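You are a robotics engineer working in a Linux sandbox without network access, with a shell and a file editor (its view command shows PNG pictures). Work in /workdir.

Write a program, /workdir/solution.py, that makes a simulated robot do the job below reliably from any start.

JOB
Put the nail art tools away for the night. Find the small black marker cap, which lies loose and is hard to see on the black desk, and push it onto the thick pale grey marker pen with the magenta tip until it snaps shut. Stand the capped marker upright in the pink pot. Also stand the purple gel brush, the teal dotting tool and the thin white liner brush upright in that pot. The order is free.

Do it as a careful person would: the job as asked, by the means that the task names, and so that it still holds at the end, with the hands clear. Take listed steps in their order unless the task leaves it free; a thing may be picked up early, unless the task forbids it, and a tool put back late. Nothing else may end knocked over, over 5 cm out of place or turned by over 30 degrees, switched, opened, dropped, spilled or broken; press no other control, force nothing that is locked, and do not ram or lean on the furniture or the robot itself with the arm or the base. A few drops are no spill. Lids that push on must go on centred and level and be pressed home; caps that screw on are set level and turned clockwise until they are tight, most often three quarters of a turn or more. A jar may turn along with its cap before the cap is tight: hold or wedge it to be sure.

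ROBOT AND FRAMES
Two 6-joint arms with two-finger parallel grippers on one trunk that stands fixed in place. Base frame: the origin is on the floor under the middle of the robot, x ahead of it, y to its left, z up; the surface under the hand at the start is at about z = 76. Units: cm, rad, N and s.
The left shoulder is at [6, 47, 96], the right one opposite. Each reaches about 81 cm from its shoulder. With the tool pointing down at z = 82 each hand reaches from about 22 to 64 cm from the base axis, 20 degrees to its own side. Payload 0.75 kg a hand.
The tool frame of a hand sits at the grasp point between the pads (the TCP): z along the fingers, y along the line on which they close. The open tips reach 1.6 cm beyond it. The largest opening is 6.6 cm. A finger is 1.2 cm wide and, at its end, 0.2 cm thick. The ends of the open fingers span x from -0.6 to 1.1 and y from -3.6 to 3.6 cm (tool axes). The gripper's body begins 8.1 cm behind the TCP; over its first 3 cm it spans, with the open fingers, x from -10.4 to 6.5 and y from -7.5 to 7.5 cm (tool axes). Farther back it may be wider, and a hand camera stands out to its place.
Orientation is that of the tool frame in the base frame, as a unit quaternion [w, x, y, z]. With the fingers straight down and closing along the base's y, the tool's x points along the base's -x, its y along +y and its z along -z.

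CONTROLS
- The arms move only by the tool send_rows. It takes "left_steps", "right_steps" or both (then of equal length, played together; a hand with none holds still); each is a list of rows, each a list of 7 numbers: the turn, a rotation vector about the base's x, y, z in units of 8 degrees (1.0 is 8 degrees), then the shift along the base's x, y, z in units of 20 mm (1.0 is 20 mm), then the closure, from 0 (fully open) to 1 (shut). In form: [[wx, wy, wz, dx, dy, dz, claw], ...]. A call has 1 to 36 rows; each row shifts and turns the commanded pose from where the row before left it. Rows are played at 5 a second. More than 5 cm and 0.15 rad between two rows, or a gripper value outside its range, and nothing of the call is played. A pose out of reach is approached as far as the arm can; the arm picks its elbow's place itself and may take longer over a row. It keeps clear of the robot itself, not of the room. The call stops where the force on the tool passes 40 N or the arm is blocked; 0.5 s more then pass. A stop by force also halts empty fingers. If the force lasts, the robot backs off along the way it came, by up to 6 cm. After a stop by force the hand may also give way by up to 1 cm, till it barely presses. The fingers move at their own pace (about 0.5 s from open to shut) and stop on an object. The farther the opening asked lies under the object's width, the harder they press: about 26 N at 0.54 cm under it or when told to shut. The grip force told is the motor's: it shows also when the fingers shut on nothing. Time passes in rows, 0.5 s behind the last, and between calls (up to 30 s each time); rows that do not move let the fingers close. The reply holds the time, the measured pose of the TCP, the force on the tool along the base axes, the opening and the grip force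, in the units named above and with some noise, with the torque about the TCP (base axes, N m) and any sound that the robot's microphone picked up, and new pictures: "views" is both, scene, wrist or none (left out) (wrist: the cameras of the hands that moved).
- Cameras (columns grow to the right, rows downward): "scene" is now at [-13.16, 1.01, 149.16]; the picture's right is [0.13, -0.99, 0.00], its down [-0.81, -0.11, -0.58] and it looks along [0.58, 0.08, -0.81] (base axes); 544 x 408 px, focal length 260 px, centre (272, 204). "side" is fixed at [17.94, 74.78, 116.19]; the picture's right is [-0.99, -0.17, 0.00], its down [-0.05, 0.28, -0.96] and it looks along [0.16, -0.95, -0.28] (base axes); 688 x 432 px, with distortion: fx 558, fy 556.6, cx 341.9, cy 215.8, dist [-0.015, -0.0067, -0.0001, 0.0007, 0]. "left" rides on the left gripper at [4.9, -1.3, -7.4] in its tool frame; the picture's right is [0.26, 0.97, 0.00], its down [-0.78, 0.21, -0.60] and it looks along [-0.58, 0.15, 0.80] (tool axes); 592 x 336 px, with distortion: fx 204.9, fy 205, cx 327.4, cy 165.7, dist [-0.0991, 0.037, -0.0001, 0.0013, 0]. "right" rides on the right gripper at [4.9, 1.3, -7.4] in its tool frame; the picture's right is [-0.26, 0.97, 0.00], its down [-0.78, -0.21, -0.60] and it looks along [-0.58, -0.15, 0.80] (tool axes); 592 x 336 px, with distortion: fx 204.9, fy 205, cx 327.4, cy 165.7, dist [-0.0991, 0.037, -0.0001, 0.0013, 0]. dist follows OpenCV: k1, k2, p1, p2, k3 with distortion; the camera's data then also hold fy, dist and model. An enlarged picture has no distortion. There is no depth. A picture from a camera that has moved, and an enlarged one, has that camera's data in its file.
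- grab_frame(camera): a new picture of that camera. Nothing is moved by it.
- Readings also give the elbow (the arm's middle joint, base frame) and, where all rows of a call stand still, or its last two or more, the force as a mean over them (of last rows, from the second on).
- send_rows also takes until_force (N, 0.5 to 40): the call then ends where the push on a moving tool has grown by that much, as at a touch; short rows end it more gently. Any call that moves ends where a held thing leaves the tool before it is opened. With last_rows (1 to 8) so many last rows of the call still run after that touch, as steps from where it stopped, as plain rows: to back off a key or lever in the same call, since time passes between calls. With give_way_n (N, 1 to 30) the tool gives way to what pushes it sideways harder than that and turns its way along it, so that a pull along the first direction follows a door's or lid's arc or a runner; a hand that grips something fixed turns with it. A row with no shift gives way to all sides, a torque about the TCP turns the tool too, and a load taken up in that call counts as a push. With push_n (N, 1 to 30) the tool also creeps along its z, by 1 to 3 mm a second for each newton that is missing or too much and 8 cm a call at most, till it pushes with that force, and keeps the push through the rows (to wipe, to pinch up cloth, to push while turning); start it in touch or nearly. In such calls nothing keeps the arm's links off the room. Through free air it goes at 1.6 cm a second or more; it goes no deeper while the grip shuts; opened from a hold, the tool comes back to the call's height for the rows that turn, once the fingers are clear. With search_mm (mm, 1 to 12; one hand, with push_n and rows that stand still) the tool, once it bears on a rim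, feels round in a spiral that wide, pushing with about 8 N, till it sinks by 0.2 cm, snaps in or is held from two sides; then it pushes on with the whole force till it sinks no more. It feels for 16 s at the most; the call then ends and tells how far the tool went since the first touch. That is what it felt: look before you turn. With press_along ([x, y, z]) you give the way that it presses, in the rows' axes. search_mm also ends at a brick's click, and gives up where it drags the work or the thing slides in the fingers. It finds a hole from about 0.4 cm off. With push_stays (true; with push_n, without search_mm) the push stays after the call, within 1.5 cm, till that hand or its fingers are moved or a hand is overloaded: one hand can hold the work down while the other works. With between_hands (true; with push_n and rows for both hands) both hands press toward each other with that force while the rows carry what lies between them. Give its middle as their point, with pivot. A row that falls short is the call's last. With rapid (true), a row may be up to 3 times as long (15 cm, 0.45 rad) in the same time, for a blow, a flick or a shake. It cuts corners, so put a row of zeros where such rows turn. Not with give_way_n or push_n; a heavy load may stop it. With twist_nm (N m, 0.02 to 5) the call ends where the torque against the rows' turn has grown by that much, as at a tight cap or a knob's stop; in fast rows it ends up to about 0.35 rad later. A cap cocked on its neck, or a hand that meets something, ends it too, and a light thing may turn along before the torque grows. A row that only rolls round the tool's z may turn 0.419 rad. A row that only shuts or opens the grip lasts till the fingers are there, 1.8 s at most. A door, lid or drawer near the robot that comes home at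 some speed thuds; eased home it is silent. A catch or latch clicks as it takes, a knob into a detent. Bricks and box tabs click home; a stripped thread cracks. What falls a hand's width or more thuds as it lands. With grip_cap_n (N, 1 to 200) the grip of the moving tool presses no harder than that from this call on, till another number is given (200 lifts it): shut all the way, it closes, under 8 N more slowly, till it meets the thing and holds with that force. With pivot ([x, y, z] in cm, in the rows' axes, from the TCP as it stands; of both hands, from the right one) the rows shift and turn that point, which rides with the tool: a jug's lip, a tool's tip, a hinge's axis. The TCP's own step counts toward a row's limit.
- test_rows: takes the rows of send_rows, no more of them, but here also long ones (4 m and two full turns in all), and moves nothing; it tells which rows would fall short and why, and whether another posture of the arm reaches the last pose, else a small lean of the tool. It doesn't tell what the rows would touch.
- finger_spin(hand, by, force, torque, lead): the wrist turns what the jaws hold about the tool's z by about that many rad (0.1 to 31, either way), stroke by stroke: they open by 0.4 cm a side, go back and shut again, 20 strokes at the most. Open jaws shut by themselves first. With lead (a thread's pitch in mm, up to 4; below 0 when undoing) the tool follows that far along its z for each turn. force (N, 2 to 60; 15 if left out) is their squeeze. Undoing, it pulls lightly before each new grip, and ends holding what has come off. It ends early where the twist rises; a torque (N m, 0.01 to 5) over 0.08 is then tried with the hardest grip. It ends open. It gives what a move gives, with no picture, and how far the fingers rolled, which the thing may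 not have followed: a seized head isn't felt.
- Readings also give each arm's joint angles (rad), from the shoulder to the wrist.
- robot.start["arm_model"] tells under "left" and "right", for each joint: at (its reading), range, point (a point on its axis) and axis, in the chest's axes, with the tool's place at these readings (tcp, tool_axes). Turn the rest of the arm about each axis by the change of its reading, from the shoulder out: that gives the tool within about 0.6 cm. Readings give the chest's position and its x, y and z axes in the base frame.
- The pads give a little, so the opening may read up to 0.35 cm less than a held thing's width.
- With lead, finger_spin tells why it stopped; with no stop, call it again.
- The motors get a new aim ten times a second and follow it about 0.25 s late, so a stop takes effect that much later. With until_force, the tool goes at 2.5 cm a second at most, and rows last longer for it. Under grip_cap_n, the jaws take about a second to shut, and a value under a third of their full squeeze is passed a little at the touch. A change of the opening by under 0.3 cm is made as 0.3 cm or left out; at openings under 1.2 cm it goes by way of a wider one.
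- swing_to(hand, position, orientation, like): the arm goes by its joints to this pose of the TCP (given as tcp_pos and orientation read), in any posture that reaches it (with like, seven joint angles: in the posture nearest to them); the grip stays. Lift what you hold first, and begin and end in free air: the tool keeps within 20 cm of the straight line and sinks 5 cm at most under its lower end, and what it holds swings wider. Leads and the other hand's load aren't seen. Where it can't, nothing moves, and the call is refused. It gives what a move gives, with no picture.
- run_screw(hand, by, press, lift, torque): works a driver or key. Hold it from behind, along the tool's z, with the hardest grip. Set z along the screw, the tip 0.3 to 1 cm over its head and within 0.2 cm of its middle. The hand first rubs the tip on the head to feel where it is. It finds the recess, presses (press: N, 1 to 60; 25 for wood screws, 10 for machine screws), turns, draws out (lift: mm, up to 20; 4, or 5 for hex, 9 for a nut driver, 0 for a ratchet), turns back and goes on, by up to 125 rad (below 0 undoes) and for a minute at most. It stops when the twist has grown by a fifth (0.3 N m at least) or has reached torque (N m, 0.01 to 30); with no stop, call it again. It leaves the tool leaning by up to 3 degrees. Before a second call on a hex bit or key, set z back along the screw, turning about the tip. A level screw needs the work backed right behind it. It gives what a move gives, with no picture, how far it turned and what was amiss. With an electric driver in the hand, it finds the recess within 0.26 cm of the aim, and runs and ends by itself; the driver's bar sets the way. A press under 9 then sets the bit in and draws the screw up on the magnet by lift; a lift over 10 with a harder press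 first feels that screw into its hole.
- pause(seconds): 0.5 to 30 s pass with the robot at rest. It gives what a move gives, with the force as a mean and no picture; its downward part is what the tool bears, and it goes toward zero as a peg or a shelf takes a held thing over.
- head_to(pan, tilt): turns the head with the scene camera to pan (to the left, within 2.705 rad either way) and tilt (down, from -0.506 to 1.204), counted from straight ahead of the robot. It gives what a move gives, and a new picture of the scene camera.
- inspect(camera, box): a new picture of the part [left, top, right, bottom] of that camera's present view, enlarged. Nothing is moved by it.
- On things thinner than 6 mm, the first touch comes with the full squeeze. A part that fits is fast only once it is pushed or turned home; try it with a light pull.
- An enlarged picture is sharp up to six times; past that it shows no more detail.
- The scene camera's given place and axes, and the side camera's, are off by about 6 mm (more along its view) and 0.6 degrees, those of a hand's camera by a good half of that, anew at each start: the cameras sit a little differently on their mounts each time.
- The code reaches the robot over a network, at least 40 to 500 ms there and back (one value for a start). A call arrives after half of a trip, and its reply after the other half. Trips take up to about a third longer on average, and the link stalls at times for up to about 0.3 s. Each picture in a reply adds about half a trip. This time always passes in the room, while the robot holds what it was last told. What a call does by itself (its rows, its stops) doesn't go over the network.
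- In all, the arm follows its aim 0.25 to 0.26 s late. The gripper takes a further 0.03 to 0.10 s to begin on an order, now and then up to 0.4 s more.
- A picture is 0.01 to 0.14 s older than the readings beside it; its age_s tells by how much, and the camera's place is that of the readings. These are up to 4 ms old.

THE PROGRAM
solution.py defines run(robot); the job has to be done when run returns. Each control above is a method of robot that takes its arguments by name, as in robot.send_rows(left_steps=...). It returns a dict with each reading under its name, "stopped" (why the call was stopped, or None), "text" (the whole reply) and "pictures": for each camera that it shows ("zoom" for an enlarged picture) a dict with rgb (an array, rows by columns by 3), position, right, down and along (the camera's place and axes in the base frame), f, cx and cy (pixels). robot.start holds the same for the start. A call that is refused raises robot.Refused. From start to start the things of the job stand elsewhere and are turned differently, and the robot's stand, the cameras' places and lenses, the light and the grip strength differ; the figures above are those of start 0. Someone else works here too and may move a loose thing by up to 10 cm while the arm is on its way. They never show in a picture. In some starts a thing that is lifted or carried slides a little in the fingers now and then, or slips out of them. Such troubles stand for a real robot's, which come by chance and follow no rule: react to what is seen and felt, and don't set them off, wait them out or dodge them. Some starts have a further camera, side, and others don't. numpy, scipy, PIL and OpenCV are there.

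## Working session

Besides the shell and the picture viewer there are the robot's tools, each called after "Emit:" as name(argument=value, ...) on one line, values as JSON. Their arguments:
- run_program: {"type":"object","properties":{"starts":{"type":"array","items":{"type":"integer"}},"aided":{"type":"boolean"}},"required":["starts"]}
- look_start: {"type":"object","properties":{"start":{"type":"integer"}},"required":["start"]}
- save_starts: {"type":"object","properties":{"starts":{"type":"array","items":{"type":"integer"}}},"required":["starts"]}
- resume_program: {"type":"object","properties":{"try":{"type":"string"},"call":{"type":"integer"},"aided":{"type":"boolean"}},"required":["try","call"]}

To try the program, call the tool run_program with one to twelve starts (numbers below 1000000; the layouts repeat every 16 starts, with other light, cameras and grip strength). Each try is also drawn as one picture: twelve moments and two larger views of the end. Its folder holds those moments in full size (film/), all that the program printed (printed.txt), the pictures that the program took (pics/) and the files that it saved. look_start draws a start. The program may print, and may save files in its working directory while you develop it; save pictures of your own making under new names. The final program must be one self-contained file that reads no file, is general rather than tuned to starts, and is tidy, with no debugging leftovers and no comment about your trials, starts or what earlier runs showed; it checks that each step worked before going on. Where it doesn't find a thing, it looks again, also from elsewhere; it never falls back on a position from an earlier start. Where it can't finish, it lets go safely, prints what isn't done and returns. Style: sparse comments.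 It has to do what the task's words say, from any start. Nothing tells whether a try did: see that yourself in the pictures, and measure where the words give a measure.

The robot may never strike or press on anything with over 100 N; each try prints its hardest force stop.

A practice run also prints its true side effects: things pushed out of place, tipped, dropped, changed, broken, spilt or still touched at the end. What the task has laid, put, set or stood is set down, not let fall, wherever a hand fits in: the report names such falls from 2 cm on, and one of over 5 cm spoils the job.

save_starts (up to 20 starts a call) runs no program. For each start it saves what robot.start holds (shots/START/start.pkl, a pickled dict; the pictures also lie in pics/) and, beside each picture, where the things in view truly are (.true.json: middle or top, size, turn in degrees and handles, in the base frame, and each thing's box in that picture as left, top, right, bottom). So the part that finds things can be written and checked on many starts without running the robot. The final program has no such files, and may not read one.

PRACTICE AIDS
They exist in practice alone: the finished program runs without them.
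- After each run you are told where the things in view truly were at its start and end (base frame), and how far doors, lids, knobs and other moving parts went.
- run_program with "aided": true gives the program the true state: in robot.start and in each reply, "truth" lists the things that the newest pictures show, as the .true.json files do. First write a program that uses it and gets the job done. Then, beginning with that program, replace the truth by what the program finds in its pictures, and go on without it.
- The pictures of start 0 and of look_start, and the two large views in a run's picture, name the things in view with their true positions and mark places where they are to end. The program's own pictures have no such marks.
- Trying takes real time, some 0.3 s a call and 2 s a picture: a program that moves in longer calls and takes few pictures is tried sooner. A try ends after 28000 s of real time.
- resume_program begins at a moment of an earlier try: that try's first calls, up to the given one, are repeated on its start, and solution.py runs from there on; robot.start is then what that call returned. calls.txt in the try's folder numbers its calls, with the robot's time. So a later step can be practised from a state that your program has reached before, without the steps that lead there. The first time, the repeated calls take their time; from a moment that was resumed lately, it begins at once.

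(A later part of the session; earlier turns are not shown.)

```bash
cd /workdir && ls runs/047_start2035 && head -c 1500 runs/047_start2035/calls.txt && cat dev/p3_arm.py dev/p5_rig.py
```

```text
calls.txt
film
film.png
pics
printed.txt
solution.py
1 3.0 s send_rows
2 6.0 s send_rows
3 7.5 s head_to
4 8.0 s inspect
5 17.3 s send_rows
6 17.7 s inspect
7 22.9 s send_rows
8 23.2 s inspect
9 29.6 s send_rows
10 29.9 s inspect
11 36.0 s send_rows
12 36.3 s inspect
13 41.2 s send_rows
14 41.6 s inspect
15 47.4 s send_rows
16 47.7 s inspect
17 51.4 s send_rows
18 51.7 s inspect
19 57.5 s send_rows
20 63.2 s send_rows
21 63.5 s inspect
22 69.1 s send_rows
23 69.4 s inspect
24 74.0 s send_rows
25 74.3 s inspect
26 83.7 s send_rows
27 86.7 s send_rows
28 87.0 s inspect
29 90.5 s send_rows
30 90.8 s inspect
31 94.9 s send_rows
32 95.2 s inspect
33 98.1 s send_rows
34 98.4 s inspect
35 101.2 s send_rows
36 103.5 s inspect
37 104.2 s inspect
38 104.7 s inspect
39 105.2 s inspect
40 105.7 s inspect
41 114.5 s send_rows
42 114.8 s inspect
43 119.0 s send_rows
44 119.2 s inspect
45 122.6 s send_rows
46 123.0 s inspect
47 129.7 s send_rows
48 130.1 s inspect
49 134.5 s send_rows
50 135.8 s send_rows
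51 136.1 s inspect
52 136.5 s inspect
53 138.8 s send_rows
54 141.4 s send_rows
55 141.7 s inspect
56 144.2 s send_rows
57 148.4 s send_rows
58 150.2 s send_rows
59 150.6 s inspect
60 151.8 s inspect
61 155.6 s send_rows
62 155.9 s inspect
63 159.6 s send_rows
64 160.8 s send_rows
65 161.1 s inspect
66 161.7 s inspect
67 163.8 s send_rows
68 166.2 s send_rows
69 166.5 s inspect
70 169.4 s send_rows
71 170.6 s send_rows
72 171.8 s send_rows
73 173.1 s send_rows
74 174.9 s send_rows
75 176.9 s send_rows
76 178.6 s send_rows
77 179.5 s inspect
# ---------------------------------------------------------------- the robot's geometry and its errors

def camera_pose(picture):
    axes = np.stack([picture['right'], picture['down'], picture['along']], 1)
    return np.array(picture['position'], float), Rotation.from_matrix(axes).as_matrix()


def read_pose(reply, side):
    w, x, y, z = reply[side + '_orientation']
    return np.array(reply[side + '_tcp_pos'], float), Rotation.from_quat([x, y, z, w]).as_matrix()


class Head:
    """The scene camera, kept still. Its error is a shift and a turn in its own axes."""

    name, SPREAD = 'scene', np.array([0.5, 0.5, 0.8, 0.01, 0.01, 0.01])

    def __init__(self, picture):
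        self.lens, self.balance = picture, white_balance(picture['rgb'])
        self.error, self.doubt = np.zeros(len(self.SPREAD)), 0.3
        self.q = camera_pose(picture)

    def reading(self, picture):
        return camera_pose(picture)

    def placed(self, reading):
        position, axes = reading
        return position + axes @ self.error[:3], axes @ turn(self.error[3:])


class Lag:
    """How far each joint's command has to lead it: by a sag, and by a dead band along its way."""

    BAND = np.array([3.5, 18, 5.5, 1, 3, 2.5]) * 1e-3
    NOISE = np.array([2, 2.5, 3.5, 5, 5, 5]) * 1e-3

    def __init__(self):
        self.mean = np.c_[np.zeros(6), self.BAND]
        self.cov = np.array([np.diag([0.02, 0.2 * band]) ** 2 for band in self.BAND])

    def lead(self, way):
        return self.mean[:, 0] + way * self.mean[:, 1]

    def learn(self, lead, moved, way):
        """A Kalman filter step for the joints that stand at an edge of their band."""
        self.cov[:, 0, 0] += (0.0015 + 0.04 * norm(moved)) ** 2
        edge = np.where(way, way, np.sign(moved) * (abs(moved) > 0.002))
        for k in np.flatnonzero(edge):
            row = np.array([1, edge[k]])
            gain = self.cov[k] @ row / (row @ self.cov[k] @ row + self.NOISE[k] ** 2)
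            self.mean[k] += gain * (lead[k] - row @ self.mean[k])
            self.cov[k] -= np.outer(gain, row @ self.cov[k])
        self.mean[:, 1] = np.clip(self.mean[:, 1], 0.4 * self.BAND, 1.8 * self.BAND)


class Arm:
    """An arm with its gripper and camera. Its error holds the joints' offsets, a shift and a lean of the
    shoulder, and a shift and a turn of the camera's mount."""

    UPPER, FORE, HAND, BEND = 30.585, 30.0, 19.97, 0.19595
    SPREAD = np.array([0.04] * 6 + [0.6] * 3 + [0.006] * 2 + [0.3] * 3 + [0.006] * 3)
    GIVE = np.array([3.2, 4.2, 2.2, 1, 1, 1]) * 1e-3
    LOW = np.array([-0.8, -1.5, 0.8, -2.7, 0.33, -2.93])
    HIGH = np.array([2.2, 1.12, 2.8, 2.7, 2.1, 2.93])

    def __init__(self, name, start):
        self.name, self.mirror = name, -1 if name == 'left' else 1
        self.shoulder = np.array([6.0, -47.0 * self.mirror, 96.0])
        self.error, self.doubt = np.zeros(len(self.SPREAD)), 0.6
        self.lens = start['pictures'][name]
        self.balance = white_balance(self.lens['rgb'])
        (position, rotation), (eye, axes) = read_pose(start, name), camera_pose(self.lens)
        self.mount = rotation.T @ (eye - position), rotation.T @ axes
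        self.read(start)
        self.aim, self.lag, self.aim_known, self.claw = self.q, Lag(), True, 0.0
        self.load = self.hold = None
        inward = heading(1.15 * self.mirror)
        self.home = self.inverse(np.array([31, -33 * self.mirror, 101]), frame(0.25 * inward - Z, -inward))

    def read(self, reply):
        self.q = self.inverse(*read_pose(reply, self.name))
        self.angles = [float(angle) for angle in reply[self.name + '_joint angles']]
        self.opening = reply[self.name + '_gripper_width']
        self.force = np.array(reply[self.name + '_contact_force'])
        self.bears = self.force[2] > 14

    def chain(self, q):
        """Elbow, wrist and tool rotation for joint angles."""
        waist = about_z(self.mirror * q[0])
        elbow = self.shoulder + waist @ about_y(q[1] + self.BEND)[:, 2] * self.UPPER
        forearm = waist @ about_y(q[1] + q[2])
        rotation = forearm @ about_z(self.mirror * q[3]) @ about_y(q[4]) @ about_z(self.mirror * q[5])
        return elbow, elbow + forearm[:, 2] * self.FORE, rotation

    def forward(self, q):
        _, wrist, rotation = self.chain(q)
        return wrist + rotation[:, 2] * self.HAND, rotation

    def inverse(self, position, rotation):
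        wrist = position - rotation[:, 2] * self.HAND - self.shoulder
        cosine = (wrist @ wrist - self.UPPER ** 2 - self.FORE ** 2) / (2 * self.UPPER * self.FORE)
        bend = np.arccos(np.clip(cosine, -1, 1))
        lift = np.arctan2(norm(wrist[:2]), wrist[2]) - np.arctan2(self.FORE * np.sin(bend), self.UPPER + self.FORE * cosine)
        m = (about_z(bearing(wrist)) @ about_y(lift + bend)).T @ rotation
        return np.array([self.mirror * bearing(wrist), lift - self.BEND, bend + self.BEND, self.mirror * bearing(m[:, 2]),
                         np.arccos(np.clip(m[2, 2], -1, 1)), self.mirror * np.arctan2(m[2, 1], -m[2, 0])])

    def push(self, force):
        """The lead that the joints' commands need for the tool to push with a force."""
        moves = np.array([self.forward(self.q + step)[0] for step in np.eye(6) * 0.01]) - self.forward(self.q)[0]
        return self.GIVE * (moves @ force)

    def lean(self):
        x, y = self.error[9:11]
        return about_y(y) @ np.roll(about_y(x), -1, (0, 1))

    def pose(self, q=None):
        """Where the tool truly is at these joint readings, or now."""
        position, rotation = self.forward((self.q if q is None else q) + self.error[:6])
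        lean = self.lean()
        return self.shoulder + self.error[6:9] + lean @ (position - self.shoulder), lean @ rotation

    def joints(self, pose):
        """The joint readings at which the tool truly is at this pose."""
        back = self.lean().T
        return self.inverse(self.shoulder + back @ (pose[0] - self.shoulder - self.error[6:9]), back @ pose[1]) - self.error[:6]

    def strain(self, q):
        """A cost that grows towards the ends of the joints' useful ranges and is infinite beyond them."""
        slack = np.minimum(q - self.LOW, self.HIGH - q)
        return np.exp(-slack / [0.15, 0.15, 0.25, 0.15, 0.15, 0.15]).sum() if slack.min() > 0 else np.inf

    def reading(self, picture):
        eye, axes = camera_pose(picture)
        rotation = axes @ self.mount[1].T
        return self.inverse(eye - rotation @ self.mount[0], rotation)

    def placed(self, q):
        position, rotation = self.pose(q)
        return position + rotation @ (self.mount[0] + self.error[11:14]), rotation @ turn(self.error[14:17]) @ self.mount[1]

    def parts(self, pose=None, opening=None):
        position, rotation = pose or self.pose()
        return position + hand_shape(round(self.opening if opening is None else opening, 1)) @ rotation.T

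    def forearm(self):
        """The corners of a box around the forearm."""
        elbow, wrist, _ = self.chain(self.q + self.error[:6])
        return elbow + grid((-3.5, 3.5), (-3.5, 3.5), (-3, self.FORE + 3)) @ frame(wrist - elbow, Z).T

    def beads(self, pose=None, opening=None):
        """Spheres over the hand and along the forearm."""
        pose = pose or self.pose()
        parts = self.parts(pose, opening)
        shares = grid(*[span(0, 1, 0.25)] * 3)[:, None]
        weights = np.prod(np.where(grid([0, 1], [0, 1], [0, 1]), shares, 1 - shares), 2)
        points = np.concatenate([parts[:10].reshape(-1, 3), (weights @ parts[10:]).reshape(-1, 3)])
        forearm = np.linspace(*self.chain(self.joints(pose))[:2], 12)
        return np.r_[np.c_[points, np.full(len(points), 0.2)], np.c_[forearm, np.full(12, 4.5)]]

    def carried(self, pose=None):
        """The pose of the load for a pose of the tool."""
        position, rotation = pose or self.pose()
        return position + rotation @ self.hold[0], rotation @ self.hold[1]

    def note_hold(self):
        self.hold = hold_of(self.pose(), self.load.pose)


def hold_of(tool, thing):
    """A thing's pose in the tool frame."""
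    return (thing[0] - tool[0]) @ tool[1], thing[1] @ tool[1]


def tool_pose(hold, thing, pointing):
    """The tool's pose that puts a held thing at a pose, turned about its axis so that the fingers point some way."""
    across = Z if abs(hold[1][2]) < 0.85 else -X
    rotation = frame(thing[1], pointing) @ frame(hold[1], across).T
    return thing[0] - rotation @ hold[0], rotation


def shifted(pose, shift):
    return pose[0] + shift, pose[1]


def raised(pose, height):
    return shifted(pose, Z * height)


def backed(pose, distance):
    return shifted(pose, -distance * pose[1][:, 2])


def stand_gap(points):
    return np.maximum(points[..., 0] - STAND_EDGE, points[..., 2] - STAND_TOP).min()


def headroom(points):
    """Least distance from the desk, the things along its back and sides, and the robot's stand."""
    x, y, z = points.reshape(-1, 3).T
    floor = DESK + np.clip((x - 53) * 0.5, 0, 2) + np.clip((x - 65) * 4, 0, 30) + np.clip((abs(y) - 38) * 1.5, 0, 13)
    return min((z - floor).min(), stand_gap(points))


def bead_gap(a, b):
    return (norm(a[:, None, :3] - b[:, :3]) - a[:, 3:] - b[:, 3]).min()


def hand_gap(pose, opening, beads):
    """Least distance from a hand to the spheres, or of its body to the room."""
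    shape = hand_shape(round(opening, 1))
    local = (beads[:, :3] - pose[0]) @ pose[1]
    near = norm(local + 8 * Z) < 20
    outside = np.maximum(np.maximum(shape.min(1) - local[near, None], local[near, None] - shape.max(1)), 0)
    parts = pose[0] + shape @ pose[1].T
    return min((norm(outside) - beads[near, 3:]).min(initial=6), headroom(parts[10:]), stand_gap(parts[:10]))


def crowding(gap, least=0.25):
    return 3 * np.exp(-gap / 0.7) if gap > least else np.inf


# ---------------------------------------------------------------- moving and looking

def row_poses(arm, aims, pace):
    """Tool poses along a line through joint space, as far apart as rows at this pace allow."""
    fine = np.concatenate([np.linspace(a, b, int(abs(b - a).max() / 0.008) + 2)[1:] for a, b in zip(aims, aims[1:])])
    kept, before = [arm.forward(aims[0])], None
    last = aims[0]
    for q in fine:
        pose = arm.forward(q)
        cosine = (np.trace(pose[1] @ kept[-1][1].T) - 1) / 2
        if before and (norm(pose[0] - kept[-1][0]) > pace or cosine < np.cos(0.13) or abs(q - last).max() > 0.2):
            kept.append(before)
            last = q
        before = pose
    return kept + [before]


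class Rig:
    """The robot and what is known of the things on the desk."""

    STILL = np.array([1.5, 1.5, 2, 4, 4, 8]) * 1e-3

    def __init__(self, robot):
        self.robot = robot
        self.arms = [Arm(side, robot.start) for side in SIDES]
        self.head, self.heard = None, ''
        self.things = make_things()
        self.marker, self.cap, self.pot = (self.things[name] for name in ('marker', 'cap', 'pot'))
        self.rods = [thing for thing in self.things.values() if thing.is_rod]

    def other(self, arm):
        return self.arms[arm is self.arms[0]]

    def call(self, control, **arguments):
        reply = getattr(self.robot, control)(**arguments)
        self.heard += ''.join(line for line in reply['text'].splitlines() if line.startswith('heard'))
        for arm in self.arms if control != 'inspect' else ():
            arm.read(reply)
        return reply

    def command(self, arm, aims, pace=3.0, rest=1):
        """Move an arm's commanded pose through joint angles; tell whether it was stopped on the way."""
        poses = row_poses(arm, [arm.aim, *aims], pace)
        rows = [np.r_[turn_between(a[1], b[1]) / np.radians(8), (b[0] - a[0]) / 2, arm.claw].tolist()
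                for a, b in zip(poses, poses[1:])] + [[0.0] * 6 + [arm.claw]] * rest
        for first in range(0, len(rows), 36):
            reply = self.call('send_rows', **{arm.name + '_steps': rows[first:first + 36]})
            stopped = reply['stopped'] or 'out of reach' in reply['text']
            if stopped:
                break
        stopped = stopped or abs(aims[-1] - arm.q).max() > 0.25
        arm.aim = aims[-1]
        if stopped:
            arm.aim, arm.lag, arm.aim_known = arm.q, Lag(), False
        self.check_loads()
        return stopped

    def check_loads(self):
        for arm in self.arms:
            if arm.load:
                thing = arm.load
                thing.pose = arm.carried()
                if arm.opening < 0.25:
                    arm.load, thing.state = None, 'lost'
                    raise Trouble(f'the {thing.name} slipped out')

    def drive(self, arm, path, free=True, **options):
        """Send an arm along joint readings, each with the lead that sag and friction take up."""
        start, last, way, aims = arm.q, arm.q, np.zeros(6), []
        for q in path:
            moves = abs(q - last) > self.STILL
            way, last = np.where(moves, np.sign(q - last), way), np.where(moves, q, last)
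            aims += [point + arm.lag.lead(way) for point in ([q] if aims else [start, q])]
        if self.command(arm, aims, **options):
            raise Trouble(f'the {arm.name} hand was stopped')
        if free and not arm.bears:
            arm.lag.learn(arm.aim - arm.q, arm.q - start, way)

    def settle(self, arm, pose, tolerance, slack=0.4):
        """Correct an arm until its tool is within a tolerance of a pose, or as near as its joints allow."""
        target = arm.joints(pose)
        for tries_left in range(7, -1, -1):
            position, rotation = arm.pose()
            miss = max(norm(position - pose[0]), 5 * norm(turn_between(rotation, pose[1])))
            resting = tries_left < 6 and position[2] > pose[0][2] and (arm.bears or arm.force[2] > 10 and miss < tolerance + 0.3)
            if miss < tolerance or miss > 4 or resting or not tries_left or (abs(target - arm.q) < self.STILL).all():
                break
            self.drive(arm, [target])
        if miss > tolerance + slack:
            raise Trouble(f'the {arm.name} hand is held up')

    def line(self, arm, pose):
        """Joint readings along the straight way to a pose."""
        position, rotation = arm.pose()
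        swing = turn_between(rotation, pose[1])
        count = int(norm(pose[0] - position) / 1.5 + norm(swing) / 0.1) + 1
        path = [arm.joints((position + (pose[0] - position) * t, turn(swing * t) @ rotation))
                for t in np.arange(1, count + 1) / count]
        if abs(np.diff([arm.q] + path, axis=0)).max() > 0.6:
            raise Trouble(f'the {arm.name} hand cannot go straight there')
        return path

    def slide(self, arm, pose, tolerance=None, pace=1.2):
        self.drive(arm, self.line(arm, pose), pace=pace)
        if tolerance:
            self.settle(arm, pose, tolerance)

    def obstacles(self, arm=None, skip=()):
        """Spheres over the things that lie or stand about, and over the other arm and its load."""
        beads = [thing.beads() for thing in self.things.values() if thing.state in ('loose', 'potted') and thing not in skip]
        if arm:
            other = self.other(arm)
            beads += [other.beads()] + ([other.load.beads()] if other.load and other.load not in skip else [])
        return np.concatenate(beads + [[[0, 0, 0, 1.0]]])

    def room(self, arm, q, beads):
        """Least clearance of a hand, its forearm and its load at these joint readings."""
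        pose = arm.pose(q)
        forearm = np.c_[np.linspace(*arm.chain(q)[:2], 4)[2:], [4.5, 4.5]]
        gaps = [hand_gap(pose, arm.opening, beads), bead_gap(forearm, beads), arm.parts(pose)[:2, :, 2].min() - DESK]
        if arm.load:
            load = arm.load.beads(arm.carried(pose))
            gaps += [bead_gap(load, beads), headroom(load[:, :3])]
        return min(gaps)

    def route(self, arm, target):
        """Joint readings that lead to a target with room to spare, higher up where the direct way has none."""
        beads = self.obstacles(arm)
        first, last = self.room(arm, arm.q, beads), self.room(arm, target, beads)
        (start, _), (end, _) = poses = arm.pose(), arm.pose(target)
        ways = [[]]
        for rise, inward in itertools.product((5, 10, 16, 22), (0, 7)):
            lifted = [shifted(pose, Z * max(min(start[2], end[2]) + rise - pose[0][2], 1)
                              + unit((arm.shoulder - pose[0]) * [1, 1, 0]) * inward) for pose in poses]
            corners = [q for q in map(arm.joints, lifted) if np.isfinite(arm.strain(q))]
            ways += [corners, corners[:1] + [arm.home] + corners[1:]]
        best = -np.inf, None
        for way in sorted(ways, key=lambda way: any(q is arm.home for q in way)):
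            corners = [arm.q] + way + [target]
            legs = [np.linspace(a, b, int(abs(b - a).max() / 0.09) + 3)[1:] for a, b in zip(corners, corners[1:])]
            spare = np.inf
            for q in np.concatenate(legs):
                position = arm.pose(q)[0]
                needed = min(3, first - 0.3 + 0.2 * abs(q - arm.q).max() / 0.09, last - 0.3 + 0.25 * norm(position - end))
                spare = min(spare, self.room(arm, q, beads) - needed)
                if spare < best[0]:
                    break
            best = max(best, (spare, corners[1:]), key=lambda item: item[0])
            if spare > 0:
                break
        if best[0] < -1.5:
            raise Trouble(f'the {arm.name} hand has no free way')
        return best[1]

    def travel(self, arm, pose, tolerance=0.5):
        self.drive(arm, self.route(arm, arm.joints(pose)))
        self.settle(arm, pose, tolerance)

    def park(self, arm):
        if abs(arm.q - arm.home).max() > 0.15:
            self.drive(arm, self.route(arm, arm.home))
        if not arm.aim_known:
            position, rotation = arm.forward(arm.home)
            orientation = np.roll(Rotation.from_matrix(rotation).as_quat(), 1)
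            self.call('swing_to', hand=arm.name, position=position.tolist(), orientation=orientation.tolist(), like=arm.angles)
            arm.aim, arm.lag, arm.aim_known = arm.home, Lag(), True

    def park_both(self):
        for arm in self.arms:
            self.park(arm)

    def relax(self, arm, rest=1):
        """Command an arm to where it is, so that it stops pushing; tell whether it was stopped."""
        return self.command(arm, [arm.q + arm.lag.lead(0)], rest=rest)

    def grip(self, arm, opening):
        arm.claw = float(np.clip(1 - opening / FULL_OPENING, 0, 1))
        for _ in range(3):
            if not self.relax(arm, 4):
                break

    def look(self, camera, points, margin):
        """An enlarged picture of the points and a margin around them."""
        eye, axes = camera.placed(camera.q)
        local = (np.atleast_2d(points) - eye) @ axes
        depth, lens = np.maximum(local[:, 2:], 2), camera.lens
        rays = local[:, :2] / depth
        square, (k1, k2) = np.minimum(dot(rays, rays), 3)[:, None], lens.get('dist', (0, 0))[:2]
        pixels = [lens['cx'], lens['cy']] + lens['f'] * rays * (1 + k1 * square + k2 * square ** 2)
        full, pad = np.array(lens['rgb'].shape[1::-1]), margin * lens['f'] / depth
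        low, high = np.clip((pixels - pad).min(0), 0, full), np.clip((pixels + pad).max(0), 0, full)
        size = full * max(((high - low) / full).max(), 1 / 6)
        corner = np.clip((low + high - size) / 2, 0, full - size)
        return self.picture(camera, np.r_[corner, corner + size])

    def picture(self, camera, box):
        picture = self.call('inspect', camera=camera.name, box=[int(v) for v in box])['pictures']['zoom']
        blocks = np.concatenate([arm.parts()[:10] if arm is camera else [*arm.parts(), arm.forearm()] for arm in self.arms])
        return View(picture, camera, blocks, self.pot if self.pot.state == 'loose' else None)
```

```bash
cd /workdir && cat dev/p6_find.py dev/p4_cal.py; cat dev/mock.py; cat dev/state.py; cat dev/debug.py
```

```text
class Scout(Rig):
    """Calibrates the cameras and keeps track of the things."""

    MIDDLE = np.array([42, 0, DESK])

    def __init__(self, robot):
        super().__init__(robot)
        self.calibrated, self.overviews, self.rng = False, [], np.random.default_rng(1)
        self.false_alarms = 0

    def survey(self):
        return self.look(self.head, grid((24, 60), (-36, 36), [DESK]), 0)

    def vacant(self, thing, pose):
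        """Whether no other thing is known to be at that place."""
        if thing is self.pot:
            return True
        points = pose[0] + np.outer([0.45, 0.7, 0.95], pose[1]) * thing.body
        on_desk = not thing.is_rod or pose[1][2] < 0.5
        if on_desk and self.pot.state == 'loose' and norm((points[0] - self.pot.base)[:2]) < self.pot.radius:
            return False
        beads = self.obstacles(skip=[thing, self.pot, self.cap])
        return max(bead_gap(np.r_[point, 0][None], beads) for point in points) > 0.5 * thing.radius

    def mistaken(self, thing, views, score, pose):
        """Whether another rod of the same colour fits that place better."""
        rivals = [rod for rod in self.rods if rod.colour == thing.colour and rod is not thing and rod.state in ('loose', 'lost')]
        middle = pose[0] + pose[1] * thing.body / 2
        return any(other > score and norm(base + axis * 5 - middle) < 2
                   for rod in rivals for other, (base, axis) in spot(rod, views, middle[:2], 1.5, 2))

    def locate(self, thing, views, centre=MIDDLE, reach=50):
        """Find and measure a thing on the desk in these views; tell whether it was there."""
        if thing is self.cap:
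            return self.locate_cap(views, centre, reach)
        least = 0.55 if thing is self.pot else 0.66
        for score, pose in spot(thing, views, centre[:2], reach)[:2]:
            if score > least and self.vacant(thing, pose) and not self.mistaken(thing, views, score, pose):
                before, thing.pose, thing.state = thing.base, pose, 'loose'
                measure(thing, views)
                for rod in self.rods:
                    if thing is self.pot and rod.state == 'potted':
                        rod.base = rod.base + thing.base - before
                return True
        return False

    def locate_cap(self, views, centre, reach):
        """Tell the cap from shadows and dark grain by its sharp outline all round."""
        cap, fits = self.cap, []
        for score, pose in spot(cap, views, centre[:2], reach, 2):
            if score > 0.35 and self.vacant(cap, pose):
                share, pose = fit_on_desk(cap, views, pose, drifting=views if len(views) > 1 else ())
                expected = cap.state == 'loose' and norm(pose[0] - cap.base) < 1
                fits.append((share + 0.3 * score + 0.25 * expected, pose))
        merit, pose = max(fits, key=lambda item: item[0], default=(0, None))
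        if merit > 0.9:
            cap.pose, cap.state = pose, 'loose'
        return merit > 0.9

    def locate_in_pot(self, rod, views):
        for score, pose in spot_in_pot(rod, self.pot, views):
            expected = rod.state == 'potted' and norm(pose[1] - rod.axis) < 0.25
            if score > (0.4 if expected else 0.56) and self.vacant(rod, pose):
                rod.pose, rod.state = pose, 'potted'
                return True
        return False

    def follow_pot(self, views):
        """Measure the pot again, in wider pictures if it has left its place; tell how far it has moved (inf if it is gone)."""
        pot, before = self.pot, self.pot.base
        if not self.locate(pot, views, before, 2) and missing(pot, views):
            wider = [self.look(view.camera, before, 17) for view in views]
            if not self.locate(pot, wider, before, 14) and vacated(pot, views):
                return np.inf
        return norm(pot.base - before)

    def viewpoints(self, arm, target, count, distance, tilts=(0, 1.0), azimuths=(-np.pi, np.pi)):
        """Joint readings, unlike each other, from which a hand's camera has a clear view of a point."""
        beads, options = self.obstacles(arm), []
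        screen = self.pot.beads() if self.pot.state == 'loose' and target[2] < DESK + 3 and distance < 20 else None
        for tilt, azimuth, roll, far in self.rng.uniform(*zip(tilts, azimuths, (-np.pi, np.pi), (0.83, 1.18)), (900, 4)):
            sight = heading(azimuth) * np.sin(tilt) - Z * np.cos(tilt)
            rotation, eye = frame(sight, heading(roll)) @ about_y(0.3), target - sight * distance * far
            q = arm.joints((eye - rotation @ arm.mount[0], rotation))
            if arm.strain(q) < 0.5 and self.room(arm, q, beads) > 4:
                if screen is None or bead_gap(np.c_[np.linspace(eye, target, 12)[:-2], np.zeros(10)], screen) > 1.2:
                    options.append(q)
        options = np.reshape(options, (-1, 6))
        chosen = [options[norm(options - arm.q).argmin()]] if len(options) else []
        for _ in range(min(count, len(options)) - 1):
            apart = norm((options[:, None] - chosen) * [3, 2, 2, 1.5, 2, 0.5]).min(1)
            chosen.append(options[apart.argmax()])
        return sorted(chosen, key=lambda q: -q[5])

    def views_from(self, arm, target, distance, margin, *sides):
        """Pictures of a point from two sides, taken by one hand."""
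        views = []
        for q in self.viewpoints(arm, target, 2, distance, *sides):
            self.drive(arm, self.route(arm, q), rest=3)
            views.append(self.look(arm, target, margin))
        return views

    def views_of(self, target, distance, margin):
        arm = self.arms[int(target[1] < 0)]
        self.park(self.other(arm))
        return self.views_from(arm, target, distance, margin)

    def calibrate(self):
        """Work out the errors of both arms and all cameras from the rods as they lie."""
        self.park_both()
        self.head = Head(self.call('head_to', pan=0.0, tilt=0.93)['pictures']['scene'])
        view = self.survey()
        for thing in [self.pot] + self.rods:
            self.locate(thing, [view])
        rods = [rod for rod in self.rods if rod.state == 'loose']
        if len(rods) < 2:
            raise Trouble('the tools were not found')
        views, sightings = [view], [Edges(view, rod, rod.pose, 0.1) for rod in rods]
        middle = np.mean([rod.at(rod.body / 2) for rod in rods], 0)
        for arm in self.arms:
            size = np.tile(arm.lens['rgb'].shape[1::-1], 2)
            for k, q in enumerate(self.viewpoints(arm, middle - Y * arm.mirror * 3, 7, 25.5)):
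                self.drive(arm, self.route(arm, q), rest=3)
                views.append(self.picture(arm, size * [0.185, 0, 0.895, 0.71]))
                sightings += filter(None, (sight_rod(views[-1], rod, 4.5 if k < 2 else 2) for rod in rods))
                if k < 3:
                    adjust(sightings, 20)
                    adjust(sightings, 4)
            self.park(arm)
            arm.doubt = 0.15
        adjust(sightings, 3)
        adjust([Edges(view, rod, rod.pose, 0.15) for view in views for rod in rods])
        self.calibrated, self.overviews = True, views[1:]

    def take_stock(self):
        """See from the head where the pot and the loose tools are now."""
        view = self.survey()
        for rod in self.rods:
            if rod.state == 'loose' and missing(rod, [view]):
                rod.state = 'lost'
        if not self.locate(self.pot, [view]):
            self.pot.state = 'lost'
            self.find(self.pot)
        for rod in self.rods:
            if rod.state == 'lost':
                self.locate(rod, [view])
        if any(rod.state == 'potted' for rod in self.rods):
            self.review_pot()

    def sweep(self, thing):
        """Views from the hands of one part of the desk after another, from where a thing was last seen."""
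        last = self.MIDDLE if thing.base is None else thing.base
        for target in sorted(grid((29, 42, 55), (-25, -8, 8, 25), [DESK]), key=lambda target: norm(target - last)):
            views = self.views_of(target, 25, 13)
            if views:
                yield views, target, 13

    def find(self, thing):
        """Look for a lost thing, from the head and then from the hands."""
        if thing.state != 'lost':
            return
        if thing is self.cap:
            return self.find_cap()
        near_pot = thing.is_rod and thing.base is not None and norm((thing.base - self.pot.base)[:2]) < self.pot.radius + 4
        if near_pot and self.look_in_pot(thing):
            return
        for views, centre, reach in self.sweep(thing):
            if self.locate(thing, views, centre, reach):
                return
        raise Trouble(f'the {thing.name} is not to be seen')

    def find_cap(self):
        """Go and look closely at the dark spots on the desk, the likeliest first."""
        cap, tried = self.cap, []
        tiles = [self.look(self.head, (x, y, DESK), 0) for x in (33, 50) for y in (-14, 14)]
        first, self.overviews = (self.overviews + tiles, self.MIDDLE, 50), []
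        for views, centre, reach in itertools.chain([first], self.sweep(cap)):
            spots = [pose[0] + pose[1] for score, pose in spot(cap, views, centre[:2], reach, 8)
                     if score > 0.35 and self.vacant(cap, pose)]
            for place in spots[:6 if reach > 20 else 2]:
                if all(norm(place - other) > 1.5 for other in tried):
                    tried.append(place)
                    close = self.views_of(place, 16, 3)
                    if close and self.locate(cap, close, place, 2.5):
                        return
        raise Trouble('the cap is not to be seen')

    def view_of_pot(self, camera):
        return self.look(camera, self.pot.at(np.array([0, 15])), 8)

    def review_pot(self):
        """Measure the pot and how the rods lean in it; give those that were seen there."""
        views = [self.view_of_pot(camera) for camera in (*self.arms, self.head)]
        self.follow_pot(views)
        return [rod for rod in self.rods if rod.state == 'potted' and self.locate_in_pot(rod, views)]

    def watch_pot(self, arm):
        """Hold a hand's camera high beside the pot, from where what is over the pot shows against the dark desk."""
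        for q in self.viewpoints(arm, self.pot.at(14), 1, 30, (0.6, 0.8), sorted(arm.mirror * np.array([1.2, 1.7]))):
            self.drive(arm, self.route(arm, q), rest=3)

    def look_in_pot(self, rod):
        views = self.views_of(self.pot.at(8), 24, 10)
        self.park_both()
        return self.locate_in_pot(rod, views + [self.view_of_pot(self.head)])


# ---------------------------------------------------------------- calibration

def floating(thing):
    """Poses near those on the desk, with a free height and pitch besides."""
    def family(x):
        base, axis = thing.lying(x[..., :3])
        return base + Z * (x[..., 3:4] - x[..., 4:5] * thing.body / 2), unit(axis + Z * x[..., 4:5])
    return family


def sight_rod(view, rod, doubt):
    """Edges of a lying rod in a view whose camera may be off by some centimetres, or None."""
    _, x = rod.on_desk()
    family = floating(rod)
    steps = span(-doubt, doubt, 0.3)
    trials = grid(span(-doubt, doubt, 0.6), steps, span(-0.06, 0.06, 0.2 / doubt) * doubt, [0], [0])
    trials[:, :2] = trials[:, :2] @ about_z(x[2])[:2, :2].T
    spread = np.array([0.4, 0.4, 0.04, 0.4 * doubt, 0.02 * doubt])
    score, x = search(rod, [view], family, trials + np.r_[x, 0, 0], spread, keep=2)[0]
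    if score < 0.35:
        return None
    x, share = fit(rod, [view], family, x, spread)
    return Edges(view, rod, family(x), 0.08) if share > 0.4 else None


def adjust(sightings, blur=1.0):
    """Fit the errors of the cameras and the places of the things on the desk to all sightings together."""
    cameras = list({e.view.camera: None for e in sightings})
    views = list({e.view: None for e in sightings})
    places = {e.thing: e.thing.on_desk() for e in sightings}
    spreads = [c.SPREAD for c in cameras] + [np.array([3, 3, 0.3])[:len(x)] for _, x in places.values()]
    cuts, spread = np.cumsum([len(s) for s in spreads])[:-1], np.concatenate(spreads)

    def residuals(z):
        parts = np.split(z * spread, cuts)
        for camera, error in zip(cameras, parts):
            camera.error = error
        for (thing, (family, x)), shift in zip(places.items(), parts[len(cameras):]):
            thing.pose = family(x + shift)
        for view in views:
            view.place()
        return np.concatenate([soften(e.misfit(e.thing.pose) / blur) for e in sightings] + [z])

    z = np.zeros(len(spread))
    z[:cuts[len(cameras) - 1]] = np.concatenate([c.error / c.SPREAD for c in cameras])
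    residuals(least_squares(residuals, z, max_nfev=15, ftol=1e-4).x)


"""Crude stand-in for the simulator: kinematics with dead bands and errors, flat-shaded pictures, sticky grasps."""
import sys,pickle,json,glob,runpy,os,numpy as np,cv2,types
G={};exec(''.join(open(f'/workdir/dev/{p}.py').read() for p in('p1_core','p2_vision','p3_arm')),G);globals().update({k:v for k,v in G.items() if k[0]!='_'})
COL=dict(white=(235,235,235),purple=(185,120,225),teal=(60,190,195),black=(22,22,22),pink=(215,170,185),magenta=(150,40,110),tan=(215,160,95),metal=(190,190,190))
NM={'marker':'marker pen','cap':'marker cap','pot':'brush pot'}
class Mock:
    class Refused(Exception): pass
    def __init__(s,n,trouble=0):
        s.rng=np.random.default_rng(n);s.start=st=pickle.load(open(f'/workdir/shots/{n%16}/start.pkl','rb'));th={}
        for f in glob.glob(f'/workdir/shots/{n%16}/pics/*.true.json'):
            for t in json.load(open(f))['things']: th[t['name']]=t
        s.T=make_things();s.t=0;s.trouble=trouble;s.moved=set();s.notes=[]
        for k,t in s.T.items():
            c=np.array(th[NM.get(k,k)]['centre']);t.state='loose'
            t.pose=(c+X*t.length/2,-X) if t.is_rod else (c*[1,1,0]+Z*76,Z)
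        s.A={h:Arm(h,st) for h in SIDES}
        for a in s.A.values(): a.error=a.SPREAD*s.rng.normal(size=17)*.6;a.cmd=a.forward(a.q);a.bias=s.rng.normal(size=6)*.004
        for p in st['pictures'].values(): p['rgb']=p['rgb']*0+60
        s.head=dict(st['pictures']['scene']);s.snapped=False
    def reply(s,stopped=None,sound=''):
        r=dict(stopped=stopped,text=sound,time=s.t,pictures={},truth=[dict(name=NM.get(k,k),centre=t.at(t.length/2),tilt=round(float(np.degrees(np.arccos(t.axis[2]))))) for k,t in s.T.items()])
        for h,a in s.A.items():
            p,R=a.forward(a.q);q=Rotation.from_matrix(R).as_quat()
            r.update({h+'_tcp_pos':p.round(2),h+'_orientation':np.r_[q[3],q[:3]].round(3),h+'_gripper_width':a.opening,h+'_contact_force':a.force,h+'_torque':[0,0,0],h+'_grasp_force':0,h+'_joint angles':[0]*7})
        return r
    def fall(s,t,shift=0):
        pot=s.T['pot']
        if t.is_rod and t.axis[2]>.7 and norm((t.base-pot.base)[:2])<2.6 and t.base[2]<82:
            if t.base[2]>78: s.notes.append('fell in '+t.name)
< truncated lines 285-290 >
....r_[m+s.rng.normal(size=2)*shift,b+s.rng.normal()*shift*.3])
            if not shift or s.free(t): break
            shift+=.05
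    def free(s,t): return bead_gap(t.beads(),np.concatenate([o.beads() for o in s.T.values() if o is not t and o.state!='on']))>.3 and 24<t.at(t.body/2)[0]<60 and (t is s.T['pot'] or norm((t.at(t.body/2)-s.T['pot'].base)[:2])>3.5)
    def send_rows(s,**k):
        sound='';m,c=s.T['marker'],s.T['cap']
        for h,a in s.A.items():
            if h+'_steps' not in k: continue
            rows=np.array(k[h+'_steps']);nz=s.rng.normal(size=3)*.11,turn(s.rng.normal(size=3)*.003);a.force=np.zeros(3);assert 1<=len(rows)<=36
            for r in rows:
                assert norm(r[:3])*np.radians(8)<=.15 and norm(r[3:6])*2<=5 and 0<=r[6]<=1,r
                s.t+=.2;a.cmd=(a.cmd[0]+r[3:6]*2,turn(r[:3]*np.radians(8))@a.cmd[1]);q=a.inverse(a.cmd[0]+nz[0],nz[1]@a.cmd[1])-a.bias-.02*np.sin(2*a.q);b=Lag.BAND*1.15
                new=np.clip(a.q,q-b,q+b);assert abs(new-a.q).max()<.7 and new[4]>.12 and abs(new[[3,5]]).max()<3.06,(new,a.q)
                a.q=new;low=a.parts()[:2,:,2].min()-76
                if a.load: low=min(low,a.carried()[0][2]-(76.5 if norm((a.carried()[0]-s.T['pot'].base)[:2])<3 else 76))
                if a.load is c and m.state=='held' and norm((a.carried()[0]-m.at(10.1))[:2])<.4:
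                    d=a.carried()[0][2]-m.at(10.1)[2];s.over=d<1.2 and (getattr(s,'over',0) or norm((a.carried()[0]-m.at(10.1))[:2])<.12);low=min(low,d if s.over else d-1.2)
                    if s.over and d<-.5 and not s.snapped: s.snapped=True;sound='heard: snap'
                if low<0: a.q=a.joints(shifted(a.pose(),-Z*low));a.force=-Z*low*10
                if a.load: a.load.pose=a.carried()
                if s.snapped and c.state!='held': c.pose=m.at(10.1),m.axis;c.state='on'
                want=6.6*(1-r[6]);tip=a.pose()[0]+a.pose()[1]@(FINGERTIP-.25*Z)
                if a.load and want>2*a.load.radius:
                    t,a.load=a.load,None
                    if t is c and s.snapped: t.state='on'
                    else: s.fall(t)
                elif not a.load and want<a.opening:
                    for t in s.T.values():
                        if t.state=='loose' and t.radius<2 and want<2*t.radius<a.opening and norm(t.beads()[:,:3]-tip).min()<.7:
                            b,ax=hold_of(a.pose(),t.pose);a.load,a.hold,t.state=t,(b*[1,0,1],unit(ax*[1,0,1])),'held'
                a.opening=2*a.load.radius-.2 if a.load else want
                for t in s.T.values():
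                    if t.state in('loose','potted'):
                        if hand_gap(a.pose(),a.opening,t.beads())<-.1 and headroom(a.parts()[10:].reshape(-1,3))>0: s.notes.append(f'hit {t.name} {t.state} load {a.load and a.load.name} t{s.t//3*3:.0f}')
                        if a.load and bead_gap(a.load.beads(),t.beads())<-.15: s.notes.append(a.load.name+' hit '+t.name)
                    if s.trouble and t.state=='loose' and t.name not in s.moved and 4<norm(tip-t.at(t.body/2))<13 and s.rng.random()<.02 and not any(o.state=='potted' for o in s.T.values() if t is s.T['pot']):
                        s.moved.add(t.name);old=t.pose;s.notes.append('MOVED '+t.name)
                        for _ in range(100):
                            t.pose=old[0]+heading(s.rng.uniform(0,7))*s.rng.uniform(4,10),old[1]
                            if s.free(t) and min(hand_gap(b.pose(),b.opening,t.beads()) for b in s.A.values())>1: break
                if s.trouble and a.load and not(a.load is c and s.snapped) and a.load.at(a.load.body/2)[2]>79 and 'slip'+a.load.name not in s.moved and s.rng.random()<.004:
                    t,a.load=a.load,None;s.moved.add('slip'+t.name);s.notes.append('SLIP '+t.name);s.fall(t,2);a.opening=0;a.cmd=a.forward(a.q)
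                    return s.reply('the held thing left the tool')
        s.t+=.5
        return s.reply(None,sound)
    def pause(s,**k): return s.reply()
    def swing_to(s,hand,position,orientation,like):
        a=s.A[hand];a.cmd=np.array(position),Rotation.from_quat(np.roll(orientation,-1)).as_matrix();return s.send_rows(**{hand+'_steps':[[0]*6+[1 if a.load else 1-a.opening/6.6]]})
    def head_to(s,pan,tilt):
        al=heading(np.float64(pan))*np.cos(tilt)-Z*np.sin(tilt);r=-heading(np.float64(pan+np.pi/2));s.head.update(along=al,right=r,down=np.cross(al,r))
        return dict(s.reply(),pictures=dict(scene=s.head))
    def inspect(s,camera,box):
        if camera=='scene': L=s.head;told=camera_pose(L);eye,ax=told[0]+.3,told[1]
        else:
            a=s.A[camera];L=a.lens;eye,ax=a.placed(a.q);p,R=a.forward(a.q);told=p+R@a.mount[0],R@a.mount[1]
        H,W=L['rgb'].shape[:2];assert 0<=box[0]<box[2]<=W and 0<=box[1]<box[3]<=H,box
        z=W/(box[2]-box[0]);f=L['f']*z;c=(np.array([L['cx'],L['cy']])-box[:2])*z;P=[]
        ring=lambda ax_:heading(np.arange(16)*np.pi/8)@frame(ax_,[.3,.5,.1]).T
        for t in s.T.values():
            if t.name=='pot':
                w=ring(Z)
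                for i in range(16):
                    for k in range(5): P.append((np.array([t.base+w[j]*(3.05+.05*l)+Z*1.5*l for j in(i-1,i) for l in(k,k+1)]),'pink'))
                continue
            seg=[(x,np.interp(x,*t.profile.T),t.colour) for x in sorted({*t.profile[:,0],*np.arange(0,t.body,1.5)})]
            if t is s.T['marker']: seg+=[] if s.snapped else [(10.1,.46,'magenta'),(10.8,.46,'magenta'),(11.4,.11,'magenta'),(11.8,.05,'magenta')]
            elif t.is_rod: seg+=[(10.5,.3,'metal'),(13.2,.16,'metal'),(t.length,.12,t.tip or 'metal')]
            w=ring(t.axis)
            P+=[(np.r_[t.at(a[0])+w*a[1],t.at(b[0])+w*b[1]],b[2]) for a,b in zip(seg,seg[1:]) if b[0]>a[0]]
        for h,a in s.A.items(): P+=[(p,'black') for p in a.parts()[:10 if h==camera else None]]
        im=np.full((H*2,W*2,3),55,np.uint8)
        for p,col in sorted(P,key=lambda p:-norm(p[0].mean(0)-eye)):
            l=(p-eye)@ax
            if l[:,2].min()>.8: cv2.fillConvexPoly(im,cv2.convexHull((((c+f*l[:,:2]/l[:,2:])*2-.5)*16).astype(np.int32)),COL[col],shift=4)
        im=cv2.resize(im,(W,H),interpolation=cv2.INTER_AREA)
        return dict(text='',stopped=None,truth=s.reply()['truth'],pictures=dict(zoom=dict(rgb=im,position=told[0],right=told[1][:,0],down=told[1][:,1],along=told[1][:,2],f=f,cx=c[0],cy=c[1])))
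if __name__=='__main__':
    for n in sys.argv[2:]:
        d=f'/tmp/mock{n}';os.system(f'rm -rf {d}');os.makedirs(d);os.chdir(d);m=Mock(int(n),int(sys.argv[1]));runpy.run_path('/workdir/solution.py')['run'](m)
        print(n,'OK' if m.snapped and all(t.state=='potted' for t in m.T.values() if t.is_rod) else 'FAIL',round(m.t),list(dict.fromkeys(m.notes)),flush=True)


# ================= development only: state of the job between calls
import copy
def job_state(job):
    def plain(o, skip=()): return {k: copy.deepcopy(v) for k, v in vars(o).items() if k not in skip}
    return dict(arms=[dict(plain(a, ('lens', 'lag', 'load')), lag=plain(a.lag), load=a.load and a.load.name) for a in job.arms],
                head=job.head and dict(plain(job.head, ('lens',)), lens={k: v for k, v in job.head.lens.items() if k != 'rgb'}, shape=job.head.lens['rgb'].shape),
                things={k: plain(t) for k, t in job.things.items()}, calibrated=job.calibrated)
def restore(job, state):
    for k, t in job.things.items(): vars(t).update(state['things'][k])
    for a, s in zip(job.arms, state['arms']):
        s = dict(s); vars(a.lag).update(s.pop('lag')); load = s.pop('load'); vars(a).update(s); a.load = load and job.things[load]
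    h = dict(state['head']); h['lens'] = dict(h['lens'], rgb=np.zeros(h.pop('shape'), np.uint8))
    job.head = Head.__new__(Head); vars(job.head).update(h); job.calibrated = state['calibrated']


# ================= development only
import pickle, time, traceback, os
np.set_printoptions(precision=2, suppress=True, linewidth=200)
NAMES = {'marker': 'marker pen', 'cap': 'marker cap', 'pot': 'brush pot'}
LOG, TRUTH, OUT, REC = [], {}, open('dev.txt', 'w'), open('calls.pkl', 'wb')
JOB, STATES, _init = [], {}, Scout.__init__
def keep_job(s, r): _init(s, r); JOB.append(s)
Scout.__init__ = keep_job
def say(*a):
    print(*a, file=OUT, flush=True)
def slim(r):
    r = dict(r)
    r['pictures'] = {k: dict(p, rgb=cv2.imencode('.png', p['rgb'])[1]) for k, p in r.get('pictures', {}).items()}
    return r
class Spy:
    def __init__(s, robot):
        s.r, s.start, s.n, s.t, s.Refused = robot, robot.start, 0, 0, robot.Refused
        for t in robot.start.get('truth', []): TRUTH[t['name']] = t
        pickle.dump(('start', {}, slim(robot.start)), REC)
    def __getattr__(s, name):
        def f(**k):
            if JOB and JOB[0].head: STATES[s.n] = job_state(JOB[0])
            r = getattr(s.r, name)(**k); s.n += 1; s.t = r.get('time', s.t)
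            pickle.dump((name, k, slim(r)), REC); REC.flush()
            for t in r.get('truth', []): TRUTH[t['name']] = t
            if r.get('stopped'): say('  STOP', s.n, r['stopped'])
            if 'out of reach' in r.get('text', ''): say('  STOP', s.n, [l for l in r['text'].split('\n') if 'out of reach' in l])
            for l in r.get('text', '').split('\n'):
                if 'sound' in l.lower() or 'hear' in l.lower(): say('  SOUND', s.n, l)
            if s.n > 1500: raise SystemExit('too many calls')
            return r
        return f
def wrap(cls, name, after):
    f = getattr(cls, name)
    def g(self, *a, **k):
        n0 = self.robot.n; t0 = time.process_time()
        try: r = f(self, *a, **k)
        except Trouble as e:
            say(f'[{n0}-{self.robot.n}] {name} TROUBLE {e}'); raise
        text = after(self, r, *a, **k)
        if text is not None: say(f'[{n0}-{self.robot.n}] t{self.robot.t:.0f} c{time.process_time() - t0:.0f} {name}', text)
        return r
    setattr(cls, name, g)
def off(th):
    t = TRUTH.get(NAMES.get(th.name, th.name))
    return f"{th.name} {th.at(th.length / 2)} ax {th.axis}" + (f" d {th.at(th.length / 2) - t['centre']} tilt {t.get('tilt')}" if t else '')
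def miss(arm, pose):
    p, R = arm.pose(); return f'{arm.name[0]} dp {p - pose[0]} dr {norm(turn_between(R, pose[1])):.3f} F {arm.force.round().astype(int)}'
wrap(Rig, 'settle', lambda s, r, arm, pose, tol, **k: f'tol {tol} ' + miss(arm, pose))
wrap(Rig, 'grip', lambda s, r, arm, o: f'{arm.name} {o} -> {arm.opening}' if o == 0 else None)
wrap(Scout, 'locate', lambda s, r, th, *a, **k: f'{r} {SCORE[0]} ' + (off(th) if r else th.name))
wrap(Scout, 'locate_in_pot', lambda s, r, th, views: [[draw(v, th, th.pose) for v in views if r], f'{r} {SCORE[0]} ' + (off(th) + f' butt {(th.base - s.pot.base)[:2]} lean {np.degrees(np.arccos(th.axis[2])):.0f}' if r else th.name)][1])
wrap(Scout, 'calibrate', lambda s, r: '\n'.join([''] + [f'{a.name} {np.degrees(a.error[:6])} {a.error[6:9]} {a.error[11:14]}' for a in s.arms] + [off(t) for t in s.rods if t.base is not None]))
wrap(Scout, 'find_cap', lambda s, r: off(s.cap))
wrap(Job, 'take', lambda s, r, arm, th, g: f'{arm.name} {off(th)} grasp {np.array(g.args[1:])} hold {arm.hold[0]} {arm.hold[1]}')
wrap(Job, 'check_hold', lambda s, r, arm, *a: f'{r:.2f} {off(arm.load)} hold {arm.hold[0]} {arm.hold[1]}')
wrap(Job, 'plan_capping', lambda s, r: f'{len(r)} ' + (f'cost {r[0][0]:.1f} {r[0][1].name} foot {r[0][3]} point {r[0][4]} pick {np.array(r[0][5].args[1:])}' if r else ''))
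wrap(Job, 'sight_seat', lambda s, r, arm: f'{r - s.marker.at(s.marker.body)} {off(s.cap)}')
def true_gap():
    c, m = TRUTH.get('marker cap'), TRUTH.get('marker pen')
    return f"true {np.array(c['centre']) - m['centre'] - [0, 0, 5.3]} tilt {c['tilt']} {m['tilt']}" if c and m else ''
wrap(Job, 'sight_mouth', lambda s, r, arm, seat: f'{r is not seat} {s.cap.base - r} F {arm.force.round()} w {arm.opening} {true_gap()}')
wrap(Job, 'start_cap', lambda s, r, arm, p: '')
wrap(Job, 'press', lambda s, r, arm, home: f'{r} {miss(arm, home)} w {arm.opening}')
wrap(Job, 'neck_shows', lambda s, r: f'{r}')
wrap(Job, 'put_down', lambda s, r, arm: arm.name)
wrap(Job, 'let_go', lambda s, r, arm, st: f'{arm.name} {st}')
wrap(Job, 'slots', lambda s, r, arm, rod, hold: f'{arm.name} {len(r)} ' + (f'cost {r[0][0]:.1f} point {r[0][1][1][:, 2]} axis {r[0][1][1] @ hold[1]}' if r else ''))
_command = Rig.command
def command(s, arm, aims, pace=3.0, rest=1):
    try: return _command(s, arm, aims, pace, rest)
    finally:
        if pace == .3 and rest == 2: say('   push', s.robot.n, arm.pose()[0], arm.force, arm.opening, true_gap())
Rig.command = command
SCORE = [None]
def scored(f):
    def g(thing, *a, **k):
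        r = f(thing, *a, **k); SCORE[0] = np.array([x[0] for x in r[:2]])
        if thing.name == 'cap' and len(a) > 3: say('   cap spots', *[f'{x[0]:.2f}@{x[1][0][:2].round(1)}{"L" * int(x[1][1][2] < .7)}' for x in r[:8]])
        return r
    return g
spot, spot_in_pot = scored(spot), scored(spot_in_pot)
_fit = fit
def fit(thing, views, family, start, spread, *a, **k):
    x, share = _fit(thing, views, family, start, spread, *a, **k)
    if len(x) != 5 or len(views) > 1:
        if share < .6 or len(x) == 5: say(f'    fit {thing.name} share {share:.2f} x {x if len(x) == 5 else x - start}', *[(v.drift * 1e3).round() for v in k.get('drifting', ())])
        if len(x) != 5 or not np.any(start):
            for v in views[:3]: draw(v, thing, family(x))
    return x, share
def draw(v, thing, pose):
    im = (255 * (np.clip(v.rgb, 0, 255) / 255) ** .6).astype(np.uint8)[..., ::-1].copy(); e = Edges(v, thing, pose, .1)
    s, o, _ = outline(v, thing, pose)
    for p in v.project(pose[0] + np.outer(s, pose[1]) + o): cv2.circle(im, tuple(np.clip(p, -9, 999).astype(int).tolist()), 1, (0, 0, 255))
    for p, m in zip(e.pixels, e.misfit(pose)): cv2.circle(im, tuple(p.astype(int).tolist()), 1, (0, 255, 0) if abs(m) < 2.5 else (255, 128, 0))
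    LOG.append(0); cv2.imwrite(f'fit_{SPY.n:03d}_{len(LOG):03d}_{thing.name[:3]}_{v.camera.name}.jpg', im)
_run = run
def run(robot):
    global SPY
    SPY = Spy(robot)
    try: _run(SPY)
    except Exception: say(traceback.format_exc()); print('EXCEPTION')
    pickle.dump(STATES, open('states.pkl', 'wb'))
    say('calls', SPY.n, 'time', SPY.t, 'cpu', time.process_time())
_route = Rig.route
def route(s, arm, target):
    try: return _route(s, arm, target)
    except Trouble:
        beads = s.obstacles(arm)
        say('   no route', s.robot.n, [f.name for f in traceback.extract_stack()[-4:-1]], arm.name, arm.pose()[0], arm.pose()[1][:, 2], arm.pose(target)[0], arm.pose(target)[1][:, 2], 'room', round(s.room(arm, arm.q, beads), 1), round(s.room(arm, target, beads), 1), 'other', s.other(arm).pose()[0]); raise
Rig.route = route
wrap(Scout, 'watch_pot', lambda s, r, arm: f'{arm.name} tcp {arm.pose()[0]} eye {arm.placed(arm.q)[0]} room {s.room(arm, arm.q, s.obstacles(arm)):.1f}')

wrap(Job, 'track_pot', lambda s, r, views: f'{r:.2f}' if r > 0.6 else None)
wrap(Job, 'mind_pot', lambda s, r: f'{r:.2f}' if r else None)
```

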